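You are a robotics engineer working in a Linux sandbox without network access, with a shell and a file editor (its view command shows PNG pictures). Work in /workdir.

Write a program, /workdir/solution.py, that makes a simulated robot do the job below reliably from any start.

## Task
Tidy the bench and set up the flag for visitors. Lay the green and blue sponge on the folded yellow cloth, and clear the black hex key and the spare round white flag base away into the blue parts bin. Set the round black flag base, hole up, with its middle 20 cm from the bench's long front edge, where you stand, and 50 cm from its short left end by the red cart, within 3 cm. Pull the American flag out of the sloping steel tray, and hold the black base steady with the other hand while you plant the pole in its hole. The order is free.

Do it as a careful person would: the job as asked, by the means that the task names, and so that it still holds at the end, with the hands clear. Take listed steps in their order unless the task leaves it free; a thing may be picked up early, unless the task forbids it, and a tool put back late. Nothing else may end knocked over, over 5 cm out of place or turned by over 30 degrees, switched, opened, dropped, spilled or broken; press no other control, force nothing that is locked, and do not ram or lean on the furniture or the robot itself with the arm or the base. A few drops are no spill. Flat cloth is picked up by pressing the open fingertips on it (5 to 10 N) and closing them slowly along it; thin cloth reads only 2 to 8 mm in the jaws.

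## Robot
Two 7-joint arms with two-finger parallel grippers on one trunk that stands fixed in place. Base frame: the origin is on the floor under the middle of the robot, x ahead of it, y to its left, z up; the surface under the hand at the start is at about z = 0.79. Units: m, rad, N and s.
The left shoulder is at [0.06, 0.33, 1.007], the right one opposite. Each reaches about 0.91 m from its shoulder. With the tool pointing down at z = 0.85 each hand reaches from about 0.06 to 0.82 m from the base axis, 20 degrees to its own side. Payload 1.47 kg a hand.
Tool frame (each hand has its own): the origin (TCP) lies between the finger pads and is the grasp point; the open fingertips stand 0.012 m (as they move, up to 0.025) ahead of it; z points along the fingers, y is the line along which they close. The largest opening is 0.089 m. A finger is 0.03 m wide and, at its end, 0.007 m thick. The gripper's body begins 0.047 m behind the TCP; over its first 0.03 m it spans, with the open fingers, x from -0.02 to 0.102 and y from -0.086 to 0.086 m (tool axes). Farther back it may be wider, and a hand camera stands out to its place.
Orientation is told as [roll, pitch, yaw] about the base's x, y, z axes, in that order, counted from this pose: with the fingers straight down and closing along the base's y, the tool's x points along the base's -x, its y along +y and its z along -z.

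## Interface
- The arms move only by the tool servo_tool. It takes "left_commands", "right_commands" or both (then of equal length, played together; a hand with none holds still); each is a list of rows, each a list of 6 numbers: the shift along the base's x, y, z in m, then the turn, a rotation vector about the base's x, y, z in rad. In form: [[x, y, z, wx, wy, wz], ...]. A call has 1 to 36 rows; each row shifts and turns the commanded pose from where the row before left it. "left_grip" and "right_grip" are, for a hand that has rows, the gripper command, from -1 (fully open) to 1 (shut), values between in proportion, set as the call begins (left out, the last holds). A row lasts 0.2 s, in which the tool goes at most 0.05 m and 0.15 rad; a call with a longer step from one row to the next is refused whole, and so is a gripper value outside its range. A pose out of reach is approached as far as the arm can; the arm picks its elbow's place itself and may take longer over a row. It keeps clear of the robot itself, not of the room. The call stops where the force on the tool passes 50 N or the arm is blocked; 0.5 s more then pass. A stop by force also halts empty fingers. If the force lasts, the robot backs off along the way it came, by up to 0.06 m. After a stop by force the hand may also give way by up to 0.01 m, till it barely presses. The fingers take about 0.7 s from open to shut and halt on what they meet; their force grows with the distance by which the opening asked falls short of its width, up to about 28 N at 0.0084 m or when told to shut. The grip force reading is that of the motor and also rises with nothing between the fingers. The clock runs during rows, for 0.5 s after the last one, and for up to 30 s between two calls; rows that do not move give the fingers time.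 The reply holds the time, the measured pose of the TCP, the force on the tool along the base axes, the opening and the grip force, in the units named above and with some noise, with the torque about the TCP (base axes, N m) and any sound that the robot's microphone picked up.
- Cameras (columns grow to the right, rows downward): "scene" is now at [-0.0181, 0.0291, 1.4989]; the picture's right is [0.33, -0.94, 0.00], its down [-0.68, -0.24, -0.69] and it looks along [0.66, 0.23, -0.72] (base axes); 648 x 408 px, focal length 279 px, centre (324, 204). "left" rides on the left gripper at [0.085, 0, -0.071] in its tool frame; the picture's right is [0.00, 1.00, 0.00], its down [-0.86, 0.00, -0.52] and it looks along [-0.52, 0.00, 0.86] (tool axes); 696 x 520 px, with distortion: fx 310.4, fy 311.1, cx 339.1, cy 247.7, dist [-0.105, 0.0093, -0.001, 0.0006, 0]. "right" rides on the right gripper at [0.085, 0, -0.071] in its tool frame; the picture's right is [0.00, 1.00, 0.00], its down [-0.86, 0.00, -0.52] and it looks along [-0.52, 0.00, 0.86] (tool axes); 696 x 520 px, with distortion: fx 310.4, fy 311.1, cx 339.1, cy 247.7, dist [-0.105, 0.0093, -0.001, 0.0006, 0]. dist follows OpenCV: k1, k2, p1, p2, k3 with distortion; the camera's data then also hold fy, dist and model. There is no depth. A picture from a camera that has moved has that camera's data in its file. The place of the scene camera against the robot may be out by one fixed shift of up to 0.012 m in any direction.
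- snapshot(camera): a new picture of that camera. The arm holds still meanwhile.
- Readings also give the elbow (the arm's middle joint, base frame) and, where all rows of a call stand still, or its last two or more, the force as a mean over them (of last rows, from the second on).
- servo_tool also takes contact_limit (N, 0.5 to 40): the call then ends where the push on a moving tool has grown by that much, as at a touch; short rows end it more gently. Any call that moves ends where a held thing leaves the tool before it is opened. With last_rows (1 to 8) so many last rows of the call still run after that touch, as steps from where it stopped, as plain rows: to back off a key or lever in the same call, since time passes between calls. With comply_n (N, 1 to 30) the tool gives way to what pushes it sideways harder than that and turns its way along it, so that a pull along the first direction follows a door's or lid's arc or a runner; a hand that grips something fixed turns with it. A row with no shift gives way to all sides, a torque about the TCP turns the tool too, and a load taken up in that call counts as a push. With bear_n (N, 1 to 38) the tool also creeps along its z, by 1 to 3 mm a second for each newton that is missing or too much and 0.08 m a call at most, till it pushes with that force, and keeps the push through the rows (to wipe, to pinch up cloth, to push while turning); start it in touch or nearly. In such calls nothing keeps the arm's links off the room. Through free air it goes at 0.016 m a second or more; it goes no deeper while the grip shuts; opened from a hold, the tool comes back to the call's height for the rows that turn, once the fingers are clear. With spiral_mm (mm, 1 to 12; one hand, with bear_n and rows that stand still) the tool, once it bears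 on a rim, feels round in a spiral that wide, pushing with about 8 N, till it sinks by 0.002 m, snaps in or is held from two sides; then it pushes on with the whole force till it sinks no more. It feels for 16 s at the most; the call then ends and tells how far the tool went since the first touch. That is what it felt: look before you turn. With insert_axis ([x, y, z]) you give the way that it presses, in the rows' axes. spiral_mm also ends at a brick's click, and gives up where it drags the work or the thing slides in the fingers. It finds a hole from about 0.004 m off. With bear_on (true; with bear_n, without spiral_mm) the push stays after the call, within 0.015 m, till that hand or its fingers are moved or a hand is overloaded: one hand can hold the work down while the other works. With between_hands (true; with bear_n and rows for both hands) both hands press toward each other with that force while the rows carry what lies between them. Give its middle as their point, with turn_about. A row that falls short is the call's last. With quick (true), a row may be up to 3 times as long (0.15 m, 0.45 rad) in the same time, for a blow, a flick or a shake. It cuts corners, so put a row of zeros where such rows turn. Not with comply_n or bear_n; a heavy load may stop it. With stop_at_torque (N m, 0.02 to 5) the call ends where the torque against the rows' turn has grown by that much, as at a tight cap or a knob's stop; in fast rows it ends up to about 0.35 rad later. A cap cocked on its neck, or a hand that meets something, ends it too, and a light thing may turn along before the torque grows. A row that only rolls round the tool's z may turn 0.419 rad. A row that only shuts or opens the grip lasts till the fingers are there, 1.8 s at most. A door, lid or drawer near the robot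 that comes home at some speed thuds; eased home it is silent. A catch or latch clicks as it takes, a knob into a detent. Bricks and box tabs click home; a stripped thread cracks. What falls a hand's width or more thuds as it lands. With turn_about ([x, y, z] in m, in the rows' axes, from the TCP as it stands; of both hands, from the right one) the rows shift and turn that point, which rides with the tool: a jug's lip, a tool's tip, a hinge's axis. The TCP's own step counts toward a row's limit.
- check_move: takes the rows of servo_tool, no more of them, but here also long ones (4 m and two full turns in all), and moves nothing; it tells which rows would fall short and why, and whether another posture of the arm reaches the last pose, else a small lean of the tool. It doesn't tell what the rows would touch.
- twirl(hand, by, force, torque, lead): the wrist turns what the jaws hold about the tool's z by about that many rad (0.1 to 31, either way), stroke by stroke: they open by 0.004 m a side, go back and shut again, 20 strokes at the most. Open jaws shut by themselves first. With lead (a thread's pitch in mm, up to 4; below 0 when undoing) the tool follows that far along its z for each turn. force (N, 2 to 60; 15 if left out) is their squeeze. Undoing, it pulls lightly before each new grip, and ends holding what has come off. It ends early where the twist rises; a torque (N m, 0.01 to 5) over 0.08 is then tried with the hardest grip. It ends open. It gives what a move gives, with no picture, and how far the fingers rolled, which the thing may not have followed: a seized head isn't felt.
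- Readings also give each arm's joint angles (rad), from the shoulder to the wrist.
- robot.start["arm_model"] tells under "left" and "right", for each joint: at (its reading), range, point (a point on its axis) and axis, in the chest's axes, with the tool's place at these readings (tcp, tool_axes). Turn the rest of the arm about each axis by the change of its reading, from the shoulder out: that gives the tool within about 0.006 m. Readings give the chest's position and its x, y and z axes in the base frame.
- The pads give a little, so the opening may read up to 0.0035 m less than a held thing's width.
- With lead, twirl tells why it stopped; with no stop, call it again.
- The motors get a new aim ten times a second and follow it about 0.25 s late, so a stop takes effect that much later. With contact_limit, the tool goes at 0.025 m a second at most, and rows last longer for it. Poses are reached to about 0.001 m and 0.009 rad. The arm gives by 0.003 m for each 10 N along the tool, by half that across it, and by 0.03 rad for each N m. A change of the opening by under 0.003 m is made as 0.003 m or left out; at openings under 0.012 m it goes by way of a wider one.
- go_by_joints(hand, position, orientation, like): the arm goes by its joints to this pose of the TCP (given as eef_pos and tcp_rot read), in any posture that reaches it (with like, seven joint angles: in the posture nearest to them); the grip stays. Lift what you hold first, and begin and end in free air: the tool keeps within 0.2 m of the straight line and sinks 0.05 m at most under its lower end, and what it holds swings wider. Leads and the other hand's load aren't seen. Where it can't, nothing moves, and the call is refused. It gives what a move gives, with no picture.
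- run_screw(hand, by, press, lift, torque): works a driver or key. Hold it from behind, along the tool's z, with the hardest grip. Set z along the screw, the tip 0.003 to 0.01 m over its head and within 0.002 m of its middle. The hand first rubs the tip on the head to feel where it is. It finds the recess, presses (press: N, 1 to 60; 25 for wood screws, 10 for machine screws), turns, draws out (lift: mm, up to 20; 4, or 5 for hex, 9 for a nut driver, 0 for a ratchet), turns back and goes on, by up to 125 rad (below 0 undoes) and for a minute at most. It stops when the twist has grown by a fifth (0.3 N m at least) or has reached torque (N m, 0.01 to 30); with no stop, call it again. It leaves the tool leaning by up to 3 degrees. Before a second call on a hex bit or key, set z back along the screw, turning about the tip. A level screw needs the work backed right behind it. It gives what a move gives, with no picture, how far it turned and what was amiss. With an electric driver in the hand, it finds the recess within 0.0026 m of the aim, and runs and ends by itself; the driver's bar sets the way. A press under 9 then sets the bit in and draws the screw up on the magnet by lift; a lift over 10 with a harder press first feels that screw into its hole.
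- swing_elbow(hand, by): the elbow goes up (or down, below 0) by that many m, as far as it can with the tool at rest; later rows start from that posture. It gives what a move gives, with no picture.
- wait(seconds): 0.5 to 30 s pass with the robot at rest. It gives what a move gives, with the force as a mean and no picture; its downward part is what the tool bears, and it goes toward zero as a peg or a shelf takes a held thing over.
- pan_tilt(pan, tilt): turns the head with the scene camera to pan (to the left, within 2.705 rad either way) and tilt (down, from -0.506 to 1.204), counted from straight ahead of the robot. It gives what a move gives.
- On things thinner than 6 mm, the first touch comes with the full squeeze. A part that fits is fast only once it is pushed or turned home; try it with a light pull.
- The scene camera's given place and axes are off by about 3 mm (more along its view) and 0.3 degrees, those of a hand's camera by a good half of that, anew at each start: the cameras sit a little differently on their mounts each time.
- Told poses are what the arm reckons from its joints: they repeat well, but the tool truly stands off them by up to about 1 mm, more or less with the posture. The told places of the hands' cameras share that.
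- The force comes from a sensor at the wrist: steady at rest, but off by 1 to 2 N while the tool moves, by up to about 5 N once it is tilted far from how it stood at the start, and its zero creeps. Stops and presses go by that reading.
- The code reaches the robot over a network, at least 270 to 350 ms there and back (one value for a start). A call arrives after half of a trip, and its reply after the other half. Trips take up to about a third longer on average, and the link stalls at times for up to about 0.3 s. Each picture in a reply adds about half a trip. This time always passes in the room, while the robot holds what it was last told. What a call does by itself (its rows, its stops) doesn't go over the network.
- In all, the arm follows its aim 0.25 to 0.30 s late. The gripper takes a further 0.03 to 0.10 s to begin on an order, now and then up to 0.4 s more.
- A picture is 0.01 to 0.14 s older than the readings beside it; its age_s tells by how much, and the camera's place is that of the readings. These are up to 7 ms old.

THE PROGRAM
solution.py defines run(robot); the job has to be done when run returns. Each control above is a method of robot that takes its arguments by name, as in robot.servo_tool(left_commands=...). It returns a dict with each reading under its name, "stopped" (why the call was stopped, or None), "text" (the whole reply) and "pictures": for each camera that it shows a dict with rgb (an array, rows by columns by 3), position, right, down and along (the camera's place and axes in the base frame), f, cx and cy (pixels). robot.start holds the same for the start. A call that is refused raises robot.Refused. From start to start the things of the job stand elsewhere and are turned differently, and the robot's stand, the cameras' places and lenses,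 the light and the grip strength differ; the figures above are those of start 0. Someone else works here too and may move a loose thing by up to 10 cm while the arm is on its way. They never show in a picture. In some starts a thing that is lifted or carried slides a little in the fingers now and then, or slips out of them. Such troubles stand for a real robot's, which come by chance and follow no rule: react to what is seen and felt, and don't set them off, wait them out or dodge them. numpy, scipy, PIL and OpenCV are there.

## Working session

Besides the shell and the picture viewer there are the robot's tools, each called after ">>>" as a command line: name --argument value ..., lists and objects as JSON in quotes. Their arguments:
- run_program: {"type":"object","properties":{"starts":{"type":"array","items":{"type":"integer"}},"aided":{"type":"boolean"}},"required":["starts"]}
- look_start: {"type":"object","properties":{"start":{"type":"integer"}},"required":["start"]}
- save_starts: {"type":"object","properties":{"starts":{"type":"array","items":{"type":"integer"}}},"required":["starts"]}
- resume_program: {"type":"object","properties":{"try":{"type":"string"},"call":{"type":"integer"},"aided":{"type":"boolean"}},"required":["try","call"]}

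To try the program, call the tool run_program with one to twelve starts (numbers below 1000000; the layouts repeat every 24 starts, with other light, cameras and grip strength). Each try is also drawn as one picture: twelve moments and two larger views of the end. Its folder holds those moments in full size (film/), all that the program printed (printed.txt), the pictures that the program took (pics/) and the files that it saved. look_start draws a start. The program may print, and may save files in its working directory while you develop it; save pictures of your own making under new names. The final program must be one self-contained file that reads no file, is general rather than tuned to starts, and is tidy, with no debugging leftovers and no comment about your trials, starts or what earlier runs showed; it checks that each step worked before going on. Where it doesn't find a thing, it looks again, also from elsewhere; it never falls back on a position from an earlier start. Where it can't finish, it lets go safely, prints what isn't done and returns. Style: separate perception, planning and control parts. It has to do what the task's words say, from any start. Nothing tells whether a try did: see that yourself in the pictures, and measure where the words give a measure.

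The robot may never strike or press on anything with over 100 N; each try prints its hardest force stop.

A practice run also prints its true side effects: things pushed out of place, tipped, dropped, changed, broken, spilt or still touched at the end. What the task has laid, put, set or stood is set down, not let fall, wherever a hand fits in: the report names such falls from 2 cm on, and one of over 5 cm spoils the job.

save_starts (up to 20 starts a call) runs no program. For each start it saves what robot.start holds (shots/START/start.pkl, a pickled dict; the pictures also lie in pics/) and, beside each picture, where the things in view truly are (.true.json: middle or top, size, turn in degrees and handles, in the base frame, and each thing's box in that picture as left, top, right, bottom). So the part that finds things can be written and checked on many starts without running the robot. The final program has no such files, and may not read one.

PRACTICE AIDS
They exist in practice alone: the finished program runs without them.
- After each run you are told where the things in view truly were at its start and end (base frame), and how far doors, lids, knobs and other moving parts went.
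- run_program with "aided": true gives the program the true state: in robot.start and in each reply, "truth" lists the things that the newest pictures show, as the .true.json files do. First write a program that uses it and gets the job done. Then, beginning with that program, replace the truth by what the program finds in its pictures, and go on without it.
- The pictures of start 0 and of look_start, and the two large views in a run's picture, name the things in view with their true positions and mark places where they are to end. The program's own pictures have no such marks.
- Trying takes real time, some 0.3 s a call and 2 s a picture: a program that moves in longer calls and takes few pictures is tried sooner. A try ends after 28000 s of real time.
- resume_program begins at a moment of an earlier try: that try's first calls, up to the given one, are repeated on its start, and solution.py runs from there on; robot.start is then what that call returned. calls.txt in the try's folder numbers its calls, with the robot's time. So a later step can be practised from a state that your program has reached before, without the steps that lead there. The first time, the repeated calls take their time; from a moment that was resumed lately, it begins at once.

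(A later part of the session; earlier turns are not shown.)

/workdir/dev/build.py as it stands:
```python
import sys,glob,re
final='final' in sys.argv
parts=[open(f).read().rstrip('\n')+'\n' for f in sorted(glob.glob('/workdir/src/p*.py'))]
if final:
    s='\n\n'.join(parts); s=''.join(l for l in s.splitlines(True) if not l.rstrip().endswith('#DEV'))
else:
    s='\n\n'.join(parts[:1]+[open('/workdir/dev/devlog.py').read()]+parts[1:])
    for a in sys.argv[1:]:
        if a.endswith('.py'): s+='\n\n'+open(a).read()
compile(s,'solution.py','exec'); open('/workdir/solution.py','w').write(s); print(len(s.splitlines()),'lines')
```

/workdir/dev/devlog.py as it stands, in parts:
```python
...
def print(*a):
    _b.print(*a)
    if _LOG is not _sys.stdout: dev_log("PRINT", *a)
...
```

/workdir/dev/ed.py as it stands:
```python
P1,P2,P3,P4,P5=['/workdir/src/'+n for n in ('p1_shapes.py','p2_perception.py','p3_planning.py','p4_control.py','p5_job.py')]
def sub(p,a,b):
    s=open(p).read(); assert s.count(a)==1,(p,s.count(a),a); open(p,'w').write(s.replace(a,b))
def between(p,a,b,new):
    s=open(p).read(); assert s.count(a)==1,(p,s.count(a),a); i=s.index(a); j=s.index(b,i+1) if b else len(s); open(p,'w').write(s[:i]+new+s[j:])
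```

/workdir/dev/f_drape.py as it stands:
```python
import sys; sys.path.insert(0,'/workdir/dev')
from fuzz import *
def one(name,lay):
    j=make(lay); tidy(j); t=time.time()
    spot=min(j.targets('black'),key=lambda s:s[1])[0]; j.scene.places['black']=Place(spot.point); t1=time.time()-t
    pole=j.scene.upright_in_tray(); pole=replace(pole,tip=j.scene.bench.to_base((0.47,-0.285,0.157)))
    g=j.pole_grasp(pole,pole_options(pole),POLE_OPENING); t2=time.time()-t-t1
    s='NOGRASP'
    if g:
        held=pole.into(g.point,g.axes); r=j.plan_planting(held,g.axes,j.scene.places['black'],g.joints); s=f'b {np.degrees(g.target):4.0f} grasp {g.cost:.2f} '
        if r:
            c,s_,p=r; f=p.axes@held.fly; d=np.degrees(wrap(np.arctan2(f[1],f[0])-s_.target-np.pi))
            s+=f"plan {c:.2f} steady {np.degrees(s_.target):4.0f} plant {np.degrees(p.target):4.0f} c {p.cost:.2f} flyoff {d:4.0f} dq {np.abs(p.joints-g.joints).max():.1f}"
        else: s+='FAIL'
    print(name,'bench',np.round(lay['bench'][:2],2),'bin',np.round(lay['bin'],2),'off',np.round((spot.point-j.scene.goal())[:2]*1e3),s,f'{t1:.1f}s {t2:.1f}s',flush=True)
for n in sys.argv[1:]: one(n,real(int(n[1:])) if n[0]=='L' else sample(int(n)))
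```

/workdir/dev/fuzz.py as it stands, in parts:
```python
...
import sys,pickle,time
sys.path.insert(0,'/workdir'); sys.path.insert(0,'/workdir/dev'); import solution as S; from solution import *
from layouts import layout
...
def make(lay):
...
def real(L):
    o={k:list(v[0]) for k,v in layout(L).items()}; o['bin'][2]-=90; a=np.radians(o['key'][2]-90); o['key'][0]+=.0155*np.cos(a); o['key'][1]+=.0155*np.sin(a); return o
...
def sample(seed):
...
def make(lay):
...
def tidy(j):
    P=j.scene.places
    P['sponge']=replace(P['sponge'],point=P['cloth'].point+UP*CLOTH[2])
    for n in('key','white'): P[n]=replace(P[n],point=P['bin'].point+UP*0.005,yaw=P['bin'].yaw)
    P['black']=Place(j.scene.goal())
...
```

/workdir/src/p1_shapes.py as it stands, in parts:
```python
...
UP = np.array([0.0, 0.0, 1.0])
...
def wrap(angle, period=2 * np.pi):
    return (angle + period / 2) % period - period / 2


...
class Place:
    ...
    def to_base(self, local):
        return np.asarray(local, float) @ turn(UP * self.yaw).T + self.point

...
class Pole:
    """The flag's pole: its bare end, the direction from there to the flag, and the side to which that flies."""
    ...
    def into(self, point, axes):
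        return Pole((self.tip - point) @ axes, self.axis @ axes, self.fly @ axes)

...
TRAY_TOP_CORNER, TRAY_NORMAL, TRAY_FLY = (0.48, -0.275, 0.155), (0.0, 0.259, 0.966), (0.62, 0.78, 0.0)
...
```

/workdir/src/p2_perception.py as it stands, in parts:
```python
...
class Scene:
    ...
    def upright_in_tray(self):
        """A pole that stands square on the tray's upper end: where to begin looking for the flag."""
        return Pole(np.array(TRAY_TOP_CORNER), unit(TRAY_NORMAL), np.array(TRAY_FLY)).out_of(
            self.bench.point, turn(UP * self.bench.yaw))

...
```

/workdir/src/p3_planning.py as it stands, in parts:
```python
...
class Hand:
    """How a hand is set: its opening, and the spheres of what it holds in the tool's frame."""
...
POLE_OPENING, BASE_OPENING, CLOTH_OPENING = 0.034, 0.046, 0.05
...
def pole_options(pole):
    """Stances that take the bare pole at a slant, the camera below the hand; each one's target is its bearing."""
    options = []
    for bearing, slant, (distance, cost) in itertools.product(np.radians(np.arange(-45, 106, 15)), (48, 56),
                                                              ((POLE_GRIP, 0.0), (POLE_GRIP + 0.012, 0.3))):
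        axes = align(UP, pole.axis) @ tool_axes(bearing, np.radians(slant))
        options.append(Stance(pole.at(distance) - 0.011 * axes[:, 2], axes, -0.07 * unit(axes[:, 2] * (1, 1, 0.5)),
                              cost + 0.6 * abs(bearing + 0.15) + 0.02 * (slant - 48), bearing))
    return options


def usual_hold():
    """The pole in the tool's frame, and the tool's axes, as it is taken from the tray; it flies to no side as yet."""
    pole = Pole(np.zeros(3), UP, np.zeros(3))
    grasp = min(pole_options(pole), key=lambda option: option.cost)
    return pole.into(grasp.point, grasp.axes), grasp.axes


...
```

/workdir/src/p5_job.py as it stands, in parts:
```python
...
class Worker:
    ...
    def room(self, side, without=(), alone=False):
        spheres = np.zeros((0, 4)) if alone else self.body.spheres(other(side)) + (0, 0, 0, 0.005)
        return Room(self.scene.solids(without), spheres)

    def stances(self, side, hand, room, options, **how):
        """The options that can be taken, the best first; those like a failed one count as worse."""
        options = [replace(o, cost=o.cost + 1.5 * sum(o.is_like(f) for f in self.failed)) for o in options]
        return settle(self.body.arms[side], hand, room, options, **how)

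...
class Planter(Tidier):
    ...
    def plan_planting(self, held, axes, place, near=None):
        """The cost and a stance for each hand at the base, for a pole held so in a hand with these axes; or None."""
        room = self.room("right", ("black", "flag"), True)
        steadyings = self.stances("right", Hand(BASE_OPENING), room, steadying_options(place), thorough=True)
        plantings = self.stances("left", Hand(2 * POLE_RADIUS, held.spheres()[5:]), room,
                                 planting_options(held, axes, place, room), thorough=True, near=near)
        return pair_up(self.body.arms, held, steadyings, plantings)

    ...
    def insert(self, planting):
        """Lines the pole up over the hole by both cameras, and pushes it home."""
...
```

```bash
cd /workdir; cat > dev/f_drape2.py <<'EOF'
import sys; sys.path.insert(0,'/workdir/dev')
from fuzz import *
def one(name,lay):
    j=make(lay); tidy(j)
    pole=j.scene.upright_in_tray(); pole=replace(pole,tip=j.scene.bench.to_base((0.47,-0.285,0.157)))
    print(name); room=j.room('left',('flag',),True)
    for b,(*alike,) in itertools.groupby(pole_options(pole),key=lambda o:o.target):
        held=pole.into(alike[0].point,alike[0].axes); r=j.plan_planting(held,alike[0].axes,j.scene.places['black'])
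        g0=j.stances('left',Hand(POLE_OPENING),room,alike); g=j.stances('left',Hand(POLE_OPENING),room,alike,near=r and r[2].joints)
        if not g or not r: continue
        g=g[0]; c,s_,p=r; f=p.axes@held.fly; d=np.degrees(wrap(np.arctan2(f[1],f[0])-s_.target-np.pi))
        print(f"  b {np.degrees(b):4.0f} total {g.cost+c:.2f} grasp {g0[0].cost:.2f} {g.cost:.2f} plan {c:.2f} steady {np.degrees(s_.target):4.0f} c {s_.cost:.2f} plant {np.degrees(p.target):4.0f} c {p.cost:.2f} flyoff {d:4.0f} dq {np.round(p.joints-g.joints,1)}")
for n in sys.argv[1:]: one(n,real(int(n[1:])) if n[0]=='L' else sample(int(n)))
EOF
(python3 dev/f_drape2.py L10 L14 L16 > /tmp/a.txt &  python3 dev/f_drape2.py L18 L22 L23 > /tmp/b.txt; wait); cat /tmp/a.txt /tmp/b.txt; for s in 072_start298 078_start352 078_start358; do grep -H "PLAN steady\|PLAN plant" runs/$s/log.txt | cut -c1-150; done
```

```text
L10
  b  -45 total 5.77 grasp 0.65 2.91 plan 2.86 steady  120 c 0.18 plant  -10 c 2.33 flyoff  146 dq [ 0.5 -0.5  0.3  0.8 -2.6 -0.4 -3.2]
  b  -30 total 5.70 grasp 0.34 2.84 plan 2.86 steady  120 c 0.18 plant  -10 c 2.33 flyoff  131 dq [ 0.5 -0.4  0.2  0.6 -2.6 -0.  -3.4]
  b  -15 total 4.18 grasp 0.19 1.33 plan 2.86 steady  120 c 0.18 plant  -10 c 2.33 flyoff  116 dq [ 1.2 -0.6 -0.8  0.5 -0.2  0.4  0.9]
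  b    0 total 3.85 grasp 0.23 0.87 plan 2.98 steady  120 c 0.18 plant  -10 c 2.33 flyoff  101 dq [ 0.6 -0.4 -0.   0.5 -0.6  0.4  0.7]
  b   15 total 4.50 grasp 0.32 0.84 plan 3.66 steady  110 c 0.93 plant  -10 c 2.33 flyoff   96 dq [ 0.5 -0.4  0.1  0.7 -0.7 -0.   0.6]
  b   30 total 6.70 grasp 1.13 1.74 plan 4.96 steady  110 c 0.93 plant  -10 c 2.33 flyoff   81 dq [ 0.1 -0.5  0.4  0.9 -0.6 -0.2  0.2]
L14
  b  -45 total 5.81 grasp 0.48 0.97 plan 4.84 steady  130 c 0.18 plant  -80 c 0.11 flyoff   66 dq [ 0.3 -0.7  0.2  0.7 -0.2 -0.1 -0.1]
  b  -30 total 6.96 grasp 0.33 0.68 plan 6.27 steady  160 c 0.16 plant  -80 c 0.11 flyoff   21 dq [ 0.3 -0.5  0.1  0.5 -0.2  0.2 -0.4]
  b  -15 total 6.92 grasp 0.18 0.64 plan 6.27 steady  160 c 0.16 plant  -80 c 0.11 flyoff    6 dq [ 0.2 -0.4  0.   0.4 -0.1  0.5 -0.7]
  b    0 total 7.30 grasp 0.25 1.02 plan 6.27 steady  160 c 0.16 plant  -80 c 0.11 flyoff   -9 dq [ 0.5 -0.3 -0.4  0.3 -0.1  0.7 -1.1]
  b   15 total 9.20 grasp 0.31 2.93 plan 6.27 steady  160 c 0.16 plant  -80 c 0.11 flyoff  -24 dq [-0.4 -0.3  0.5  0.3  1.6  0.7  3.6]
  b   30 total 8.33 grasp 0.48 2.30 plan 6.03 steady  110 c 0.20 plant -140 c 0.07 flyoff  -49 dq [-0.3  0.6  0.2 -0.6  1.7  1.1  2.3]
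  b   45 total 6.51 grasp 0.63 2.31 plan 4.20 steady  110 c 0.20 plant -140 c 0.07 flyoff  -64 dq [ 0.   0.5 -0.2 -0.3  1.3  0.9  2.4]
  b   60 total 4.78 grasp 0.78 2.32 plan 2.46 steady  110 c 0.20 plant -140 c 0.07 flyoff  -79 dq [ 0.   0.3 -0.2 -0.1  1.3  0.6  2.2]
  b   75 total 3.49 grasp 0.93 2.38 plan 1.11 steady  110 c 0.20 plant -140 c 0.07 flyoff  -94 dq [-0.   0.  -0.2  0.3  1.2  0.3  2.1]
  b   90 total 3.34 grasp 1.08 2.89 plan 0.45 steady  160 c 0.16 plant  -80 c 0.11 flyoff  -99 dq [-0.3 -1.2 -0.   1.7  1.5 -0.7  2.6]
L16
  b  -45 total 3.04 grasp 0.49 1.66 plan 1.37 steady  100 c 0.40 plant  -30 c 0.63 flyoff  146 dq [ 0.6 -1.1  0.6  1.3  0.5  1.4 -0.2]
  b  -30 total 2.60 grasp 0.34 1.23 plan 1.37 steady  100 c 0.40 plant  -30 c 0.63 flyoff  131 dq [ 0.6 -0.8  0.4  0.9  0.5  1.  -0.3]
  b  -15 total 2.90 grasp 0.19 1.52 plan 1.37 steady  100 c 0.40 plant  -30 c 0.63 flyoff  116 dq [ 0.7 -0.6  0.1  0.7  0.5  0.6 -0.4]
  b    0 total 2.97 grasp 2.01 1.48 plan 1.50 steady  100 c 0.40 plant  -30 c 0.63 flyoff  101 dq [-0.  -0.7  0.8  1.1  1.4  0.7 -1.7]
  b   15 total 3.33 grasp 0.33 0.75 plan 2.58 steady  100 c 0.40 plant  -30 c 0.63 flyoff   86 dq [ 0.4 -0.4  0.1  0.6 -0.6 -0.2  0.2]
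  b   30 total 4.89 grasp 0.48 0.99 plan 3.90 steady  100 c 0.40 plant  -20 c 1.80 flyoff   81 dq [ 0.3 -0.5  0.2  0.7 -0.5 -0.3  0.2]
  b   45 total 6.61 grasp 0.63 2.45 plan 4.16 steady  120 c 0.18 plant -130 c 0.05 flyoff  -64 dq [-0.2  0.3  0.  -0.2  1.4  0.7  2.6]
  b   60 total 4.93 grasp 0.78 2.51 plan 2.42 steady  120 c 0.18 plant -130 c 0.05 flyoff  -79 dq [-0.   0.  -0.3  0.2  1.5  0.2  2.4]
L18
  b  -45 total 4.76 grasp 0.48 2.44 plan 2.32 steady  130 c 0.18 plant   10 c 2.14 flyoff  156 dq [ 1.8 -0.6 -0.3  0.8 -2.2 -0.1 -2.8]
  b  -30 total 4.74 grasp 0.33 2.41 plan 2.32 steady  130 c 0.18 plant   10 c 2.14 flyoff  141 dq [ 1.7 -0.5 -0.3  0.6 -2.3  0.2 -3. ]
  b  -15 total 4.24 grasp 0.18 1.92 plan 2.32 steady  130 c 0.18 plant   10 c 2.14 flyoff  126 dq [-0.2  0.6  1.2  0.5 -0.1  0.6  1.6]
  b    0 total 3.66 grasp 0.20 1.33 plan 2.32 steady  130 c 0.18 plant   10 c 2.14 flyoff  111 dq [-0.2  0.2  1.2  0.4 -0.3  0.7  1.3]
  b   15 total 4.01 grasp 0.31 1.31 plan 2.70 steady  120 c 0.19 plant   10 c 2.14 flyoff  106 dq [ 1.3 -0.3 -0.2  0.4 -1.   0.8  1.4]
  b   30 total 4.61 grasp 0.48 1.14 plan 3.47 steady  120 c 0.19 plant   10 c 2.14 flyoff   91 dq [ 0.4 -0.4  0.5  0.5 -0.6  0.5  0.8]
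  b   45 total 6.59 grasp 0.63 2.42 plan 4.17 steady  110 c 0.20 plant -140 c 0.05 flyoff  -64 dq [ 0.   0.5 -0.1 -0.5  1.2  1.   2.5]
  b   60 total 4.89 grasp 0.79 2.46 plan 2.43 steady  110 c 0.20 plant -140 c 0.05 flyoff  -79 dq [-0.2  0.3  0.  -0.2  1.2  0.7  2.4]
  b   75 total 3.70 grasp 1.01 2.62 plan 1.09 steady  110 c 0.20 plant -140 c 0.05 flyoff  -94 dq [-0.1 -0.  -0.1  0.4  1.2  0.3  2.3]
L22
  b  -45 total 4.98 grasp 0.66 2.96 plan 2.02 steady  110 c 0.20 plant  -10 c 1.82 flyoff  156 dq [ 0.6 -0.8  0.2  1.2 -2.5 -0.7 -3.3]
  b  -30 total 4.89 grasp 0.34 2.87 plan 2.02 steady  110 c 0.20 plant  -10 c 1.82 flyoff  141 dq [ 0.4 -0.6  0.4  0.9 -2.6 -0.4 -3.4]
  b  -15 total 4.24 grasp 0.19 2.22 plan 2.02 steady  110 c 0.20 plant  -10 c 1.82 flyoff  126 dq [ 1.3 -1.  -1.1  0.8 -0.2  0.   1.1]
  b    0 total 3.06 grasp 0.40 1.04 plan 2.02 steady  110 c 0.20 plant  -10 c 1.82 flyoff  111 dq [ 0.9 -0.6 -0.4  0.7 -0.5  0.2  0.8]
  b   15 total 3.37 grasp 0.31 0.95 plan 2.42 steady  110 c 0.20 plant  -10 c 1.82 flyoff   96 dq [ 0.5 -0.5 -0.   0.9 -0.8 -0.2  0.7]
  b   30 total 4.60 grasp 0.66 1.05 plan 3.55 steady  120 c 0.19 plant   20 c 1.45 flyoff  101 dq [ 0.3 -0.3  0.4  0.6 -0.3  0.4  0.5]
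L23
  b  -45 total 5.60 grasp 0.51 0.96 plan 4.63 steady   90 c 2.29 plant  -60 c 1.23 flyoff  126 dq [ 0.2 -0.3  0.4  0.5  0.  -0.4  0.1]
  b  -30 total 5.39 grasp 0.34 0.76 plan 4.63 steady   90 c 2.29 plant  -60 c 1.23 flyoff  111 dq [ 0.  -0.2  0.5  0.4  0.1 -0.2 -0.2]
  b  -15 total 6.35 grasp 0.26 1.37 plan 4.99 steady  110 c 0.26 plant  -30 c 4.00 flyoff  106 dq [ 0.9 -0.2 -0.3  0.2 -0.8  0.5  0.9]
  b    0 total 6.34 grasp 0.17 0.59 plan 5.75 steady  110 c 0.26 plant  -30 c 4.00 flyoff   91 dq [ 0.3 -0.2  0.3  0.3 -0.2  0.2  0. ]
  b   15 total 8.76 grasp 0.34 2.51 plan 6.25 steady  130 c 0.16 plant -110 c 0.09 flyoff  -24 dq [ 0.1  0.2 -0.1 -0.2  1.9  0.6  2.8]
  b   30 total 8.57 grasp 0.49 2.57 plan 6.00 steady  130 c 0.16 plant -120 c 0.08 flyoff  -49 dq [ 0.1  0.2 -0.3 -0.1  1.6  0.4  2.9]
  b   45 total 7.47 grasp 1.32 3.30 plan 4.17 steady  130 c 0.16 plant -120 c 0.08 flyoff  -64 dq [-0.4 -0.   0.3  0.3  1.5  0.1  2.8]
runs/078_start352/log.txt:[115] PLAN steady right  cost 0.19 [ 0.4821 -0.0285  0.837 ] z [-0.13  0.72 -0.68] x [ 0.12 -0.67 -0.73] back [ 0.0096 -0.05
runs/078_start352/log.txt:[115] PLAN plant left  cost 0.56 [ 0.4746 -0.022   0.9056] z [ 0.7  -0.25 -0.67] x [-0.63  0.23 -0.74] back [-0.0799  0.0291
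runs/078_start358/log.txt:[116] PLAN steady right  cost 0.22 [0.629  0.0243 0.837 ] z [ 0.    0.73 -0.68] x [-0.   -0.68 -0.73] back [-0.    -0.055  0
runs/078_start358/log.txt:[116] PLAN plant left  cost 1.16 [0.6234 0.0327 0.9037] z [ 0.57 -0.48 -0.67] x [-0.51  0.43 -0.74] back [-0.0651  0.0546  0grep: runs/072_start298/log.txt: No such file or directory
```

```bash
cd /workdir; python3 - <<'EOF'
import sys; sys.path.insert(0,'dev')
from ed import *
sub(P3,'''    """The pole in the tool's frame, and the tool's axes, as it is taken from the tray; it flies to no side as yet."""
    pole = Pole(np.zeros(3), UP, np.zeros(3))''','''    """The pole in the tool's frame, and the tool's axes, as the flag is taken from the tray as a rule."""
    pole = Pole(np.zeros(3), UP, np.array(TRAY_FLY))''')
sub(P3,"np.arange(-45, 106, 15)","np.arange(-45, 91, 15)")
EOF
python3 dev/build.py; (python3 dev/f_drape.py $(for i in $(seq 0 11); do echo L$i; done) > /tmp/a.txt &  python3 dev/f_drape.py $(for i in $(seq 12 23); do echo L$i; done) > /tmp/b.txt; wait); cat /tmp/a.txt /tmp/b.txt
```

```text
2896 lines
L0 bench [0.31 0.53] bin [  0.05  -0.43 -93.  ] off [0. 0.] b  -15 grasp 0.66 plan 0.82 steady   60 plant  -60 c 0.56 flyoff  126 dq 0.7 4.2s 5.5s
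L1 bench [0.31 0.43] bin [ 0.07 -0.57 10.  ] off [14.  0.] b    0 grasp 0.92 plan 1.54 steady  110 plant  -20 c 0.89 flyoff  101 dq 1.0 3.2s 4.7s
L2 bench [0.21 0.73] bin [ 0.09 -0.33 17.  ] off [0. 0.] b  -15 grasp 0.70 plan 1.29 steady   60 plant  -60 c 0.81 flyoff  126 dq 0.8 3.8s 5.9s
L3 bench [0.31 0.43] bin [   0.07   -0.56 -190.  ] off [14.  0.] b    0 grasp 0.92 plan 1.59 steady  110 plant  -20 c 0.89 flyoff  101 dq 1.0 3.0s 5.7s
L4 bench [0.36 0.68] bin [ 0.07 -0.37  1.  ] off [0. 0.] b   15 grasp 1.25 plan 1.59 steady  120 plant   10 c 1.04 flyoff  106 dq 1.3 4.2s 5.8s
L5 bench [0.26 0.68] bin [ 0.08 -0.44 69.  ] off [0. 0.] b    0 grasp 1.76 plan 2.23 steady  140 plant   30 c 1.69 flyoff  121 dq 2.2 3.5s 5.6s
L6 bench [0.31 0.53] bin [ 0.06 -0.37 53.  ] off [0. 0.] b   15 grasp 0.90 plan 1.50 steady  110 plant    0 c 0.95 flyoff  106 dq 0.8 4.2s 5.4s
L7 bench [0.31 0.53] bin [  0.06  -0.51 -79.  ] off [0. 0.] b  -15 grasp 1.20 plan 1.85 steady   70 plant  -60 c 0.72 flyoff  116 dq 0.9 3.8s 4.8s
L8 bench [0.31 0.43] bin [  0.07  -0.52 -82.  ] off [0. 0.] b    0 grasp 0.93 plan 1.88 steady  100 plant  -30 c 1.22 flyoff  101 dq 1.0 3.4s 5.5s
L9 bench [0.26 0.48] bin [   0.09   -0.65 -153.  ] off [14.  0.] b  -15 grasp 1.06 plan 1.09 steady  100 plant  -20 c 0.90 flyoff  126 dq 1.1 5.1s 6.7s
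L10 bench [0.41 0.43] bin [  0.09  -0.48 -94.  ] off [0. 0.] b    0 grasp 0.87 plan 4.11 steady  120 plant    0 c 3.93 flyoff  111 dq 1.1 3.8s 4.5s
L11 bench [0.26 0.48] bin [  0.06  -0.57 -53.  ] off [0. 0.] b   15 grasp 0.75 plan 1.45 steady  100 plant  -20 c 0.86 flyoff   96 dq 0.6 4.4s 5.9s
L12 bench [0.21 0.73] bin [   0.04   -0.42 -268.  ] off [0. 0.] b  -15 grasp 0.70 plan 1.18 steady   60 plant  -60 c 0.71 flyoff  126 dq 0.8 3.9s 5.3s
L13 bench [0.21 0.53] bin [  0.06  -0.33 -97.  ] off [0. 0.] b  -30 grasp 0.75 plan 0.77 steady   20 plant -100 c 0.53 flyoff  141 dq 0.6 4.3s 6.3s
L14 bench [0.16 0.58] bin [   0.07   -0.57 -106.  ] off [14.  0.] b   90 grasp 2.47 plan 1.83 steady  100 plant -140 c 1.45 flyoff  -99 dq 2.0 4.1s 7.6s
L15 bench [0.21 0.43] bin [  0.21  -0.63 -90.  ] off [ 0. 14.] b  -45 grasp 1.19 plan 2.17 steady  -30 plant -150 c 0.76 flyoff  156 dq 1.0 3.0s 4.7s
L16 bench [0.26 0.48] bin [   0.06   -0.49 -239.  ] off [14.  0.] b  -15 grasp 1.06 plan 1.19 steady  100 plant  -20 c 1.00 flyoff  126 dq 1.1 4.2s 5.7s
L17 bench [0.31 0.33] bin [   0.15   -0.65 -198.  ] off [0. 0.] b  -45 grasp 0.97 plan 1.10 steady   10 plant -110 c 0.41 flyoff  156 dq 0.5 3.4s 5.0s
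L18 bench [0.26 0.58] bin [ 0.09 -0.51 79.  ] off [0. 0.] b    0 grasp 1.33 plan 3.20 steady  130 plant   10 c 3.02 flyoff  111 dq 1.3 3.3s 5.3s
L19 bench [0.31 0.43] bin [   0.06   -0.38 -184.  ] off [0. 0.] b  -15 grasp 0.61 plan 1.08 steady   40 plant  -80 c 0.57 flyoff  126 dq 0.7 3.9s 5.8s
L20 bench [0.36 0.38] bin [   0.07   -0.6  -194.  ] off [0. 0.] b  -45 grasp 0.98 plan 2.57 steady    0 plant -120 c 0.56 flyoff  156 dq 0.7 3.5s 5.3s
L21 bench [0.36 0.38] bin [  0.08  -0.57 -70.  ] off [14.  0.] b    0 grasp 0.71 plan 1.21 steady   90 plant  -30 c 1.02 flyoff  111 dq 1.1 3.9s 4.4s
L22 bench [0.41 0.53] bin [   0.05   -0.5  -174.  ] off [0. 0.] b    0 grasp 1.04 plan 3.51 steady  120 plant    0 c 3.32 flyoff  111 dq 1.2 3.7s 4.2s
L23 bench [0.31 0.33] bin [   0.07   -0.48 -257.  ] off [14.  0.] b  -30 grasp 0.69 plan 2.82 steady   40 plant  -80 c 0.49 flyoff  141 dq 0.5 3.8s 5.4s
```

>>> run_program --starts '[398,422,402,426,407,431,370,382,367,368,369,371]' --aided true

```text
start 398: the program ran to its end; ended at 464 s after 203 calls; force stops 0; side effects: none; picture: runs/081_start398/film.png
truly, at the start (base frame, m): sponge middle [0.604, 0.096, 0.806]; folded cleaning cloth middle [0.223, 0.423, 0.8], turned 146.0 degrees; flag desk stand middle [0.495, 0.047, 0.806], turned -44.0 degrees; demo bench top [0.54, -0.11, 0.79], turned -90.0 degrees; small american flag middle [0.628, 0.332, 1.081], turned 124.0 degrees; black stand's hole top [0.495, 0.047, 0.797], turned -44.0 degrees; flag desk stand middle [0.457, 0.369, 0.806], turned -17.0 degrees; parts bin middle [0.23, 0.014, 0.822], turned -16.0 degrees; hex key middle [0.517, 0.202, 0.792], turned 177.0 degrees; nut middle [0.246, -0.011, 0.798], turned 74.0 degrees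; washer middle [0.258, 0.032, 0.795], turned 74.0 degrees; bolt middle [0.216, 0.018, 0.803], turned 74.0 degrees; locating pin middle [0.498, -0.137, 0.845], turned -90.0 degrees; locating pin middle [0.498, -0.155, 0.845], turned -90.0 degrees; locating pin middle [0.498, -0.173, 0.845], turned -90.0 degrees
truly, at the end (base frame, m): sponge middle [0.222, 0.421, 0.826]; folded cleaning cloth middle [0.223, 0.423, 0.8], turned 146.0 degrees; flag desk stand middle [0.379, 0.081, 0.806], turned -46.0 degrees; demo bench top [0.54, -0.11, 0.79], turned -90.0 degrees; small american flag middle [0.372, 0.081, 0.937], turned -107.0 degrees; black stand's hole top [0.379, 0.081, 0.797], turned -46.0 degrees; flag desk stand middle [0.231, 0.016, 0.821], turned -76.0 degrees; parts bin middle [0.23, 0.014, 0.822], turned -16.0 degrees; hex key middle [0.242, 0.003, 0.796], turned -106.0 degrees; small checkered flag middle [0.484, -0.727, 0.937], turned 90.0 degrees; flag desk stand middle [0.48, -0.73, 0.806], turned -90.0 degrees; button middle [0.547, -0.43, 0.811], slid to -0.0 (shut 0.0, open 0.002)
truly, parts that move: button slides from 0 (shut) to 2 (open) mm: -0 at the start, -0 to -0 on the way, -0 at the end; kitchen scale tare button slides from 0 (shut) to 2 (open) mm: -0 at the start, -0 to -0 on the way, -0 at the end; turntable plate turns from 0 (shut) to 360 (open) degrees: 0 at the start, 0 to 0 on the way, 0 at the end
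The bench is tidy and the flag stands.

start 422: the program ran to its end; ended at 414 s after 180 calls; force stops 0; side effects: none; picture: runs/081_start422/film.png
truly, at the start (base frame, m): sponge middle [0.604, 0.096, 0.806]; folded cleaning cloth middle [0.223, 0.423, 0.8], turned 146.0 degrees; flag desk stand middle [0.495, 0.047, 0.806], turned -44.0 degrees; demo bench top [0.54, -0.11, 0.79], turned -90.0 degrees; small american flag middle [0.628, 0.332, 1.081], turned 124.0 degrees; black stand's hole top [0.495, 0.047, 0.797], turned -44.0 degrees; flag desk stand middle [0.457, 0.369, 0.806], turned -17.0 degrees; parts bin middle [0.23, 0.014, 0.822], turned -16.0 degrees; hex key middle [0.517, 0.202, 0.792], turned 177.0 degrees; nut middle [0.246, -0.011, 0.798], turned 74.0 degrees; washer middle [0.258, 0.032, 0.795], turned 74.0 degrees; bolt middle [0.216, 0.018, 0.803], turned 74.0 degrees; flag cloth middle [0.647, 0.391, 1.105], its own corners [[0.625, 0.339, 1.092], [0.657, 0.43, 1.024], [0.729, 0.396, 1.088], [0.626, 0.364, 1.189]], 35% lying open; locating pin middle [0.498, -0.137, 0.845], turned -90.0 degrees; locating pin middle [0.498, -0.155, 0.845], turned -90.0 degrees
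truly, at the end (base frame, m): sponge middle [0.219, 0.417, 0.826]; folded cleaning cloth middle [0.223, 0.423, 0.8], turned 146.0 degrees; flag desk stand middle [0.379, 0.078, 0.806], turned -45.0 degrees; demo bench top [0.54, -0.11, 0.79], turned -90.0 degrees; small american flag middle [0.374, 0.076, 0.937], turned -108.0 degrees; black stand's hole top [0.379, 0.078, 0.797], turned -45.0 degrees; flag desk stand middle [0.227, 0.011, 0.822], turned -76.0 degrees; parts bin middle [0.23, 0.014, 0.822], turned -16.0 degrees; hex key middle [0.213, 0.018, 0.796], turned 75.0 degrees; small checkered flag middle [0.484, -0.727, 0.937], turned 90.0 degrees; flag desk stand middle [0.48, -0.73, 0.806], turned -90.0 degrees; button middle [0.547, -0.43, 0.811], slid to -0.0 (shut 0.0, open 0.002)
truly, parts that move: button slides from 0 (shut) to 2 (open) mm: -0 at the start, -0 to -0 on the way, -0 at the end; kitchen scale tare button slides from 0 (shut) to 2 (open) mm: -0 at the start, -0 to -0 on the way, -0 at the end
With the black base: it slides out of the left hand.
The bench is tidy and the flag stands.

start 402: the program ran to its end; ended at 561 s after 240 calls; force stops 0; side effects: none; picture: runs/081_start402/film.png
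truly, at the start (base frame, m): sponge middle [0.606, 0.25, 0.806]; folded cleaning cloth middle [0.419, 0.463, 0.8], turned 167.0 degrees; flag desk stand middle [0.563, 0.105, 0.806], turned -80.0 degrees; demo bench top [0.64, -0.11, 0.79], turned -90.0 degrees; small american flag middle [0.728, 0.332, 1.081], turned 124.0 degrees; black stand's hole top [0.563, 0.105, 0.797], turned -80.0 degrees; flag desk stand middle [0.603, 0.399, 0.806], turned 69.0 degrees; parts bin middle [0.349, 0.068, 0.822], turned 169.0 degrees; hex key middle [0.398, 0.231, 0.792], turned -104.0 degrees; washer middle [0.323, 0.047, 0.795], turned -101.0 degrees; bolt middle [0.364, 0.065, 0.803], turned -101.0 degrees; nut middle [0.331, 0.092, 0.798], turned -101.0 degrees
truly, at the end (base frame, m): sponge middle [0.416, 0.467, 0.826]; folded cleaning cloth middle [0.419, 0.463, 0.8], turned 167.0 degrees; flag desk stand middle [0.466, 0.077, 0.806], turned -77.0 degrees; demo bench top [0.64, -0.11, 0.79], turned -90.0 degrees; small american flag middle [0.462, 0.075, 0.937], turned -94.0 degrees; black stand's hole top [0.466, 0.077, 0.797], turned -77.0 degrees; flag desk stand middle [0.354, 0.069, 0.822], turned -28.0 degrees; parts bin middle [0.349, 0.068, 0.822], turned 169.0 degrees; hex key middle [0.367, 0.059, 0.796], turned -102.0 degrees; small checkered flag middle [0.584, -0.727, 0.937], turned 90.0 degrees
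truly, parts that move: button slides from 0 (shut) to 2 (open) mm: -0 at the start, -0 to -0 on the way, -0 at the end; turntable plate turns from 0 (shut) to 360 (open) degrees: 0 at the start, 0 to 0 on the way, 0 at the end; kitchen scale tare button slides from 0 (shut) to 2 (open) mm: -0 at the start, -0 to -0 on the way, -0 at the end
With the hex key: the left hand lost what it held.
With the hex key: the left hand lost what it held.
Not done: putting the white base in the bin (the white base was not found).

start 426: the program ran to its end; ended at 434 s after 181 calls; force stops 0; side effects: none; picture: runs/081_start426/film.png
truly, at the start (base frame, m): sponge middle [0.606, 0.25, 0.806]; folded cleaning cloth middle [0.419, 0.463, 0.8], turned 167.0 degrees; flag desk stand middle [0.563, 0.105, 0.806], turned -80.0 degrees; demo bench top [0.64, -0.11, 0.79], turned -90.0 degrees; small american flag middle [0.728, 0.332, 1.081], turned 124.0 degrees; black stand's hole top [0.563, 0.105, 0.797], turned -80.0 degrees; flag desk stand middle [0.603, 0.399, 0.806], turned 69.0 degrees; parts bin middle [0.349, 0.068, 0.822], turned 169.0 degrees; hex key middle [0.398, 0.231, 0.792], turned -104.0 degrees
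truly, at the end (base frame, m): sponge middle [0.413, 0.456, 0.826]; folded cleaning cloth middle [0.419, 0.463, 0.8], turned 167.0 degrees; flag desk stand middle [0.462, 0.075, 0.806], turned -77.0 degrees; demo bench top [0.64, -0.11, 0.79], turned -90.0 degrees; small american flag middle [0.458, 0.072, 0.937], turned -91.0 degrees; black stand's hole top [0.462, 0.075, 0.797], turned -77.0 degrees; flag desk stand middle [0.349, 0.065, 0.821], turned 19.0 degrees; parts bin middle [0.349, 0.068, 0.822], turned 169.0 degrees; hex key middle [0.363, 0.059, 0.796], turned -100.0 degrees
With the hex key: the left hand lost what it held.
With the hex key: the left hand lost what it held.
The bench is tidy and the flag stands.

start 407: the program ran to its end; ended at 371 s after 151 calls; force stops 0; side effects: none; picture: runs/081_start407/film.png
truly, at the start (base frame, m): sponge middle [0.783, -0.153, 0.806]; folded cleaning cloth middle [0.395, 0.149, 0.8], turned 159.0 degrees; flag desk stand middle [0.627, -0.242, 0.806], turned -53.0 degrees; demo bench top [0.69, -0.36, 0.79], turned -90.0 degrees; small american flag middle [0.778, 0.082, 1.081], turned 124.0 degrees; black stand's hole top [0.627, -0.242, 0.797], turned -53.0 degrees; flag desk stand middle [0.66, 0.112, 0.806], turned -23.0 degrees; parts bin middle [0.383, -0.147, 0.822], turned -167.0 degrees; hex key middle [0.671, -0.013, 0.792], turned 41.0 degrees; flag cloth middle [0.797, 0.141, 1.105], its own corners [[0.775, 0.089, 1.092], [0.807, 0.18, 1.024], [0.879, 0.146, 1.088], [0.776, 0.114, 1.189]], 35% lying open
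truly, at the end (base frame, m): sponge middle [0.394, 0.151, 0.826]; folded cleaning cloth middle [0.395, 0.149, 0.8], turned 159.0 degrees; flag desk stand middle [0.53, -0.173, 0.806], turned -57.0 degrees; demo bench top [0.69, -0.36, 0.79], turned -90.0 degrees; small american flag middle [0.536, -0.174, 0.937], turned 69.0 degrees; black stand's hole top [0.53, -0.173, 0.797], turned -57.0 degrees; flag desk stand middle [0.386, -0.147, 0.821], turned -117.0 degrees; parts bin middle [0.383, -0.147, 0.822], turned -167.0 degrees; hex key middle [0.369, -0.147, 0.796], turned 103.0 degrees
truly, parts that move: kitchen scale tare button slides from 0 (shut) to 2 (open) mm: -0 at the start, -0 to -0 on the way, -0 at the end; button slides from 0 (shut) to 2 (open) mm: -0 at the start, -0 to -0 on the way, -0 at the end
The bench is tidy and the flag stands.

start 431: the program ran to its end; ended at 414 s after 168 calls; force stops 0; side effects: none; picture: runs/081_start431/film.png
truly, at the start (base frame, m): sponge middle [0.783, -0.153, 0.806]; folded cleaning cloth middle [0.395, 0.149, 0.8], turned 159.0 degrees; flag desk stand middle [0.627, -0.242, 0.806], turned -53.0 degrees; demo bench top [0.69, -0.36, 0.79], turned -90.0 degrees; small american flag middle [0.778, 0.082, 1.081], turned 124.0 degrees; black stand's hole top [0.627, -0.242, 0.797], turned -53.0 degrees; flag desk stand middle [0.66, 0.112, 0.806], turned -23.0 degrees; parts bin middle [0.383, -0.147, 0.822], turned -167.0 degrees; hex key middle [0.671, -0.013, 0.792], turned 41.0 degrees
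truly, at the end (base frame, m): sponge middle [0.391, 0.147, 0.826]; folded cleaning cloth middle [0.395, 0.149, 0.8], turned 159.0 degrees; flag desk stand middle [0.531, -0.179, 0.806], turned -43.0 degrees; demo bench top [0.69, -0.36, 0.79], turned -90.0 degrees; small american flag middle [0.537, -0.178, 0.937], turned 69.0 degrees; black stand's hole top [0.531, -0.179, 0.797], turned -43.0 degrees; flag desk stand middle [0.383, -0.146, 0.821], turned -167.0 degrees; parts bin middle [0.383, -0.147, 0.822], turned -167.0 degrees; hex key middle [0.4, -0.145, 0.796], turned -77.0 degrees
truly, parts that move: turntable plate turns from 0 (shut) to 360 (open) degrees: 0 at the start, 0 to 0 on the way, 0 at the end; kitchen scale tare button slides from 0 (shut) to 2 (open) mm: -0 at the start, -0 to -0 on the way, -0 at the end
The bench is tidy and the flag stands.

start 370: the program ran to its end; ended at 383 s after 155 calls; force stops 0; side effects: none; picture: runs/081_start370/film.png
truly, at the start (base frame, m): sponge middle [0.811, 0.125, 0.806]; folded cleaning cloth middle [0.52, 0.355, 0.8], turned -28.0 degrees; flag desk stand middle [0.747, -0.161, 0.806], turned -82.0 degrees; demo bench top [0.79, -0.26, 0.79], turned -90.0 degrees; small american flag middle [0.878, 0.182, 1.081], turned 124.0 degrees; black stand's hole top [0.747, -0.161, 0.797], turned -82.0 degrees; flag desk stand middle [0.784, 0.282, 0.806], turned 85.0 degrees; parts bin middle [0.505, -0.05, 0.822], turned -4.0 degrees; hex key middle [0.637, 0.077, 0.792], turned -90.0 degrees
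truly, at the end (base frame, m): sponge middle [0.524, 0.349, 0.826]; folded cleaning cloth middle [0.52, 0.355, 0.8], turned -28.0 degrees; flag desk stand middle [0.62, -0.077, 0.806], turned 23.0 degrees; demo bench top [0.79, -0.26, 0.79], turned -90.0 degrees; small american flag middle [0.622, -0.071, 0.937], turned 124.0 degrees; black stand's hole top [0.62, -0.077, 0.797], turned 23.0 degrees; flag desk stand middle [0.507, -0.056, 0.822], turned 68.0 degrees; parts bin middle [0.505, -0.05, 0.822], turned -4.0 degrees; hex key middle [0.524, -0.058, 0.796], turned -95.0 degrees
truly, parts that move: turntable plate turns from 0 (shut) to 360 (open) degrees: 0 at the start, 0 to 0 on the way, 0 at the end; kitchen scale tare button slides from 0 (shut) to 2 (open) mm: -0 at the start, -0 to -0 on the way, -0 at the end
The bench is tidy and the flag stands.

start 382: the program ran to its end; ended at 408 s after 182 calls; force stops 0; side effects: none; picture: runs/081_start382/film.png
truly, at the start (base frame, m): sponge middle [0.806, 0.113, 0.806]; folded cleaning cloth middle [0.474, 0.421, 0.8], turned 100.0 degrees; flag desk stand middle [0.739, -0.034, 0.806], turned 113.0 degrees; demo bench top [0.79, -0.16, 0.79], turned -90.0 degrees; small american flag middle [0.878, 0.282, 1.081], turned 124.0 degrees; black stand's hole top [0.739, -0.034, 0.797], turned 113.0 degrees; flag desk stand middle [0.696, 0.354, 0.806], turned -168.0 degrees; parts bin middle [0.465, 0.031, 0.822], turned -84.0 degrees; hex key middle [0.639, 0.151, 0.792], turned 46.0 degrees; nut middle [0.448, 0.007, 0.798], turned 6.0 degrees; bolt middle [0.463, 0.046, 0.803], turned 6.0 degrees; washer middle [0.492, 0.012, 0.795], turned 6.0 degrees
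truly, at the end (base frame, m): sponge middle [0.467, 0.419, 0.826]; folded cleaning cloth middle [0.474, 0.421, 0.8], turned 100.0 degrees; flag desk stand middle [0.626, 0.037, 0.806], turned -177.0 degrees; demo bench top [0.79, -0.16, 0.79], turned -90.0 degrees; small american flag middle [0.63, 0.041, 0.937], turned 98.0 degrees; black stand's hole top [0.626, 0.037, 0.797], turned -177.0 degrees; flag desk stand middle [0.468, 0.023, 0.82], turned 127.0 degrees; parts bin middle [0.465, 0.031, 0.822], turned -84.0 degrees; hex key middle [0.465, 0.045, 0.796], turned 4.0 degrees
truly, parts that move: turntable plate turns from 0 (shut) to 360 (open) degrees: 0 at the start, 0 to 0 on the way, 0 at the end; kitchen scale tare button slides from 0 (shut) to 2 (open) mm: -0 at the start, -0 to -0 on the way, -0 at the end; button slides from 0 (shut) to 2 (open) mm: -0 at the start, -0 to -0 on the way, -0 at the end
The bench is tidy and the flag stands.

start 367: the program ran to its end; ended at 361 s after 156 calls; force stops 0; side effects: none; picture: runs/081_start367/film.png
truly, at the start (base frame, m): sponge middle [0.519, -0.001, 0.806]; folded cleaning cloth middle [0.401, 0.459, 0.8], turned 130.0 degrees; flag desk stand middle [0.693, -0.032, 0.806], turned -90.0 degrees; demo bench top [0.69, -0.16, 0.79], turned -90.0 degrees; small american flag middle [0.778, 0.282, 1.081], turned 124.0 degrees; black stand's hole top [0.693, -0.032, 0.797], turned -90.0 degrees; flag desk stand middle [0.682, 0.376, 0.806], turned 116.0 degrees; parts bin middle [0.368, 0.019, 0.822], turned 11.0 degrees; hex key middle [0.403, 0.304, 0.792], turned 95.0 degrees; bolt middle [0.353, 0.016, 0.803], turned 101.0 degrees; nut middle [0.394,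 0.004, 0.798], turned 101.0 degrees; washer middle [0.385, 0.048, 0.795], turned 101.0 degrees
truly, at the end (base frame, m): sponge middle [0.395, 0.454, 0.826]; folded cleaning cloth middle [0.401, 0.459, 0.8], turned 130.0 degrees; flag desk stand middle [0.514, 0.024, 0.806], turned -117.0 degrees; demo bench top [0.69, -0.16, 0.79], turned -90.0 degrees; small american flag middle [0.52, 0.026, 0.937], turned 78.0 degrees; black stand's hole top [0.514, 0.024, 0.797], turned -117.0 degrees; flag desk stand middle [0.373, 0.016, 0.821], turned 39.0 degrees; parts bin middle [0.368, 0.019, 0.822], turned 11.0 degrees; hex key middle [0.355, 0.022, 0.796], turned 100.0 degrees
truly, parts that move: kitchen scale tare button slides from 0 (shut) to 2 (open) mm: -0 at the start, -0 to -0 on the way, -0 at the end
The bench is tidy and the flag stands.

start 368: the program ran to its end; ended at 459 s after 190 calls; force stops 0; side effects: none; picture: runs/081_start368/film.png
truly, at the start (base frame, m): sponge middle [0.772, -0.124, 0.806]; folded cleaning cloth middle [0.381, 0.254, 0.8], turned 37.0 degrees; flag desk stand middle [0.64, -0.162, 0.806], turned -66.0 degrees; demo bench top [0.69, -0.26, 0.79], turned -90.0 degrees; small american flag middle [0.778, 0.182, 1.081], turned 124.0 degrees; black stand's hole top [0.64, -0.162, 0.797], turned -66.0 degrees; flag desk stand middle [0.639, 0.269, 0.806], turned 9.0 degrees; parts bin middle [0.376, -0.089, 0.822], turned 8.0 degrees; hex key middle [0.718, 0.137, 0.792], turned 162.0 degrees; bolt middle [0.361, -0.091, 0.803], turned 98.0 degrees; nut middle [0.4, -0.106, 0.798], turned 98.0 degrees; washer middle [0.394, -0.061, 0.795], turned 98.0 degrees
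truly, at the end (base frame, m): sponge middle [0.376, 0.256, 0.826]; folded cleaning cloth middle [0.381, 0.254, 0.8], turned 37.0 degrees; flag desk stand middle [0.517, -0.066, 0.806], turned -72.0 degrees; demo bench top [0.69, -0.26, 0.79], turned -90.0 degrees; small american flag middle [0.52, -0.061, 0.937], turned 102.0 degrees; black stand's hole top [0.517, -0.066, 0.797], turned -72.0 degrees; flag desk stand middle [0.377, -0.083, 0.82], turned -83.0 degrees; parts bin middle [0.376, -0.089, 0.822], turned 8.0 degrees; hex key middle [0.391, -0.084, 0.796], turned -83.0 degrees
truly, parts that move: button slides from 0 (shut) to 2 (open) mm: -0 at the start, -0 to -0 on the way, -0 at the end; kitchen scale tare button slides from 0 (shut) to 2 (open) mm: -0 at the start, -0 to -0 on the way, -0 at the end
With the black base: the right hand lost what it held.
With the black base: the left hand lost what it held.
The bench is tidy and the flag stands.

start 369: the program ran to its end; ended at 595 s after 245 calls; force stops 0; side effects: none; picture: runs/081_start369/film.png
truly, at the start (base frame, m): sponge middle [0.783, 0.025, 0.806]; folded cleaning cloth middle [0.533, 0.395, 0.8], turned -147.0 degrees; flag desk stand middle [0.613, -0.084, 0.806], turned -87.0 degrees; demo bench top [0.64, -0.21, 0.79], turned -90.0 degrees; small american flag middle [0.728, 0.232, 1.081], turned 124.0 degrees; black stand's hole top [0.613, -0.084, 0.797], turned -87.0 degrees; flag desk stand middle [0.58, 0.252, 0.806], turned -90.0 degrees; parts bin middle [0.354, -0.173, 0.822], turned -63.0 degrees; hex key middle [0.37, 0.24, 0.792], turned 73.0 degrees; bolt middle [0.347, -0.16, 0.803], turned 27.0 degrees; washer middle [0.386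, -0.181, 0.795], turned 27.0 degrees; nut middle [0.346, -0.202, 0.798], turned 27.0 degrees
truly, at the end (base frame, m): sponge middle [0.538, 0.392, 0.826]; folded cleaning cloth middle [0.534, 0.396, 0.8], turned -150.0 degrees; flag desk stand middle [0.463, -0.022, 0.806], turned -107.0 degrees; demo bench top [0.64, -0.21, 0.79], turned -90.0 degrees; small american flag middle [0.466, -0.028, 0.937], turned 34.0 degrees; black stand's hole top [0.463, -0.022, 0.797], turned -107.0 degrees; flag desk stand middle [0.351, -0.177, 0.822], turned 131.0 degrees; parts bin middle [0.354, -0.173, 0.822], turned -63.0 degrees; small checkered flag middle [0.584, -0.827, 0.937], turned 90.0 degrees; flag cloth middle [0.626, -0.808, 0.968], its own corners [[0.585, -0.823, 0.949], [0.659, -0.785, 0.889], [0.666, -0.873, 0.94], [0.588, -0.82, 1.05]], 37% lying open
truly, parts that move: kitchen scale tare button slides from 0 (shut) to 2 (open) mm: -0 at the start, -0 to -0 on the way, -0 at the end; button slides from 0 (shut) to 2 (open) mm: -0 at the start, -0 to -0 on the way, -0 at the end
With the black base: the left hand lost what it held.
The bench is tidy and the flag stands.

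start 371: the program ran to its end; ended at 498 s after 208 calls; force stops 0; side effects: none; picture: runs/081_start371/film.png
truly, at the start (base frame, m): sponge middle [0.572, -0.157, 0.806]; folded cleaning cloth middle [0.4, 0.344, 0.8], turned 58.0 degrees; flag desk stand middle [0.562, 0.082, 0.806], turned 74.0 degrees; demo bench top [0.64, -0.21, 0.79], turned -90.0 degrees; small american flag middle [0.728, 0.232, 1.081], turned 124.0 degrees; black stand's hole top [0.562, 0.082, 0.797], turned 74.0 degrees; flag desk stand middle [0.607, 0.329, 0.806], turned 50.0 degrees; parts bin middle [0.318, -0.091, 0.822], turned 37.0 degrees; hex key middle [0.662, 0.03, 0.792], turned -61.0 degrees
truly, at the end (base frame, m): sponge middle [0.392, 0.335, 0.826]; folded cleaning cloth middle [0.4, 0.341, 0.8], turned 58.0 degrees; flag desk stand middle [0.464, -0.023, 0.806], turned 39.0 degrees; demo bench top [0.64, -0.21, 0.79], turned -90.0 degrees; small american flag middle [0.466, -0.019, 0.937], turned 105.0 degrees; black stand's hole top [0.464, -0.023, 0.797], turned 39.0 degrees; flag desk stand middle [0.318, -0.088, 0.821], turned -68.0 degrees; parts bin middle [0.318, -0.091, 0.822], turned 37.0 degrees; hex key middle [0.328, -0.079, 0.796], turned -54.0 degrees
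truly, parts that move: kitchen scale tare button slides from 0 (shut) to 2 (open) mm: -0 at the start, -0 to -0 on the way, -0 at the end; button slides from 0 (shut) to 2 (open) mm: -0 at the start, -0 to -0 on the way, -0 at the end; turntable plate turns from 0 (shut) to 360 (open) degrees: 0 at the start, 0 to 0 on the way, 0 at the end
With the flag: the pole does not sit in the hand as it should.
The bench is tidy and the flag stands.
```

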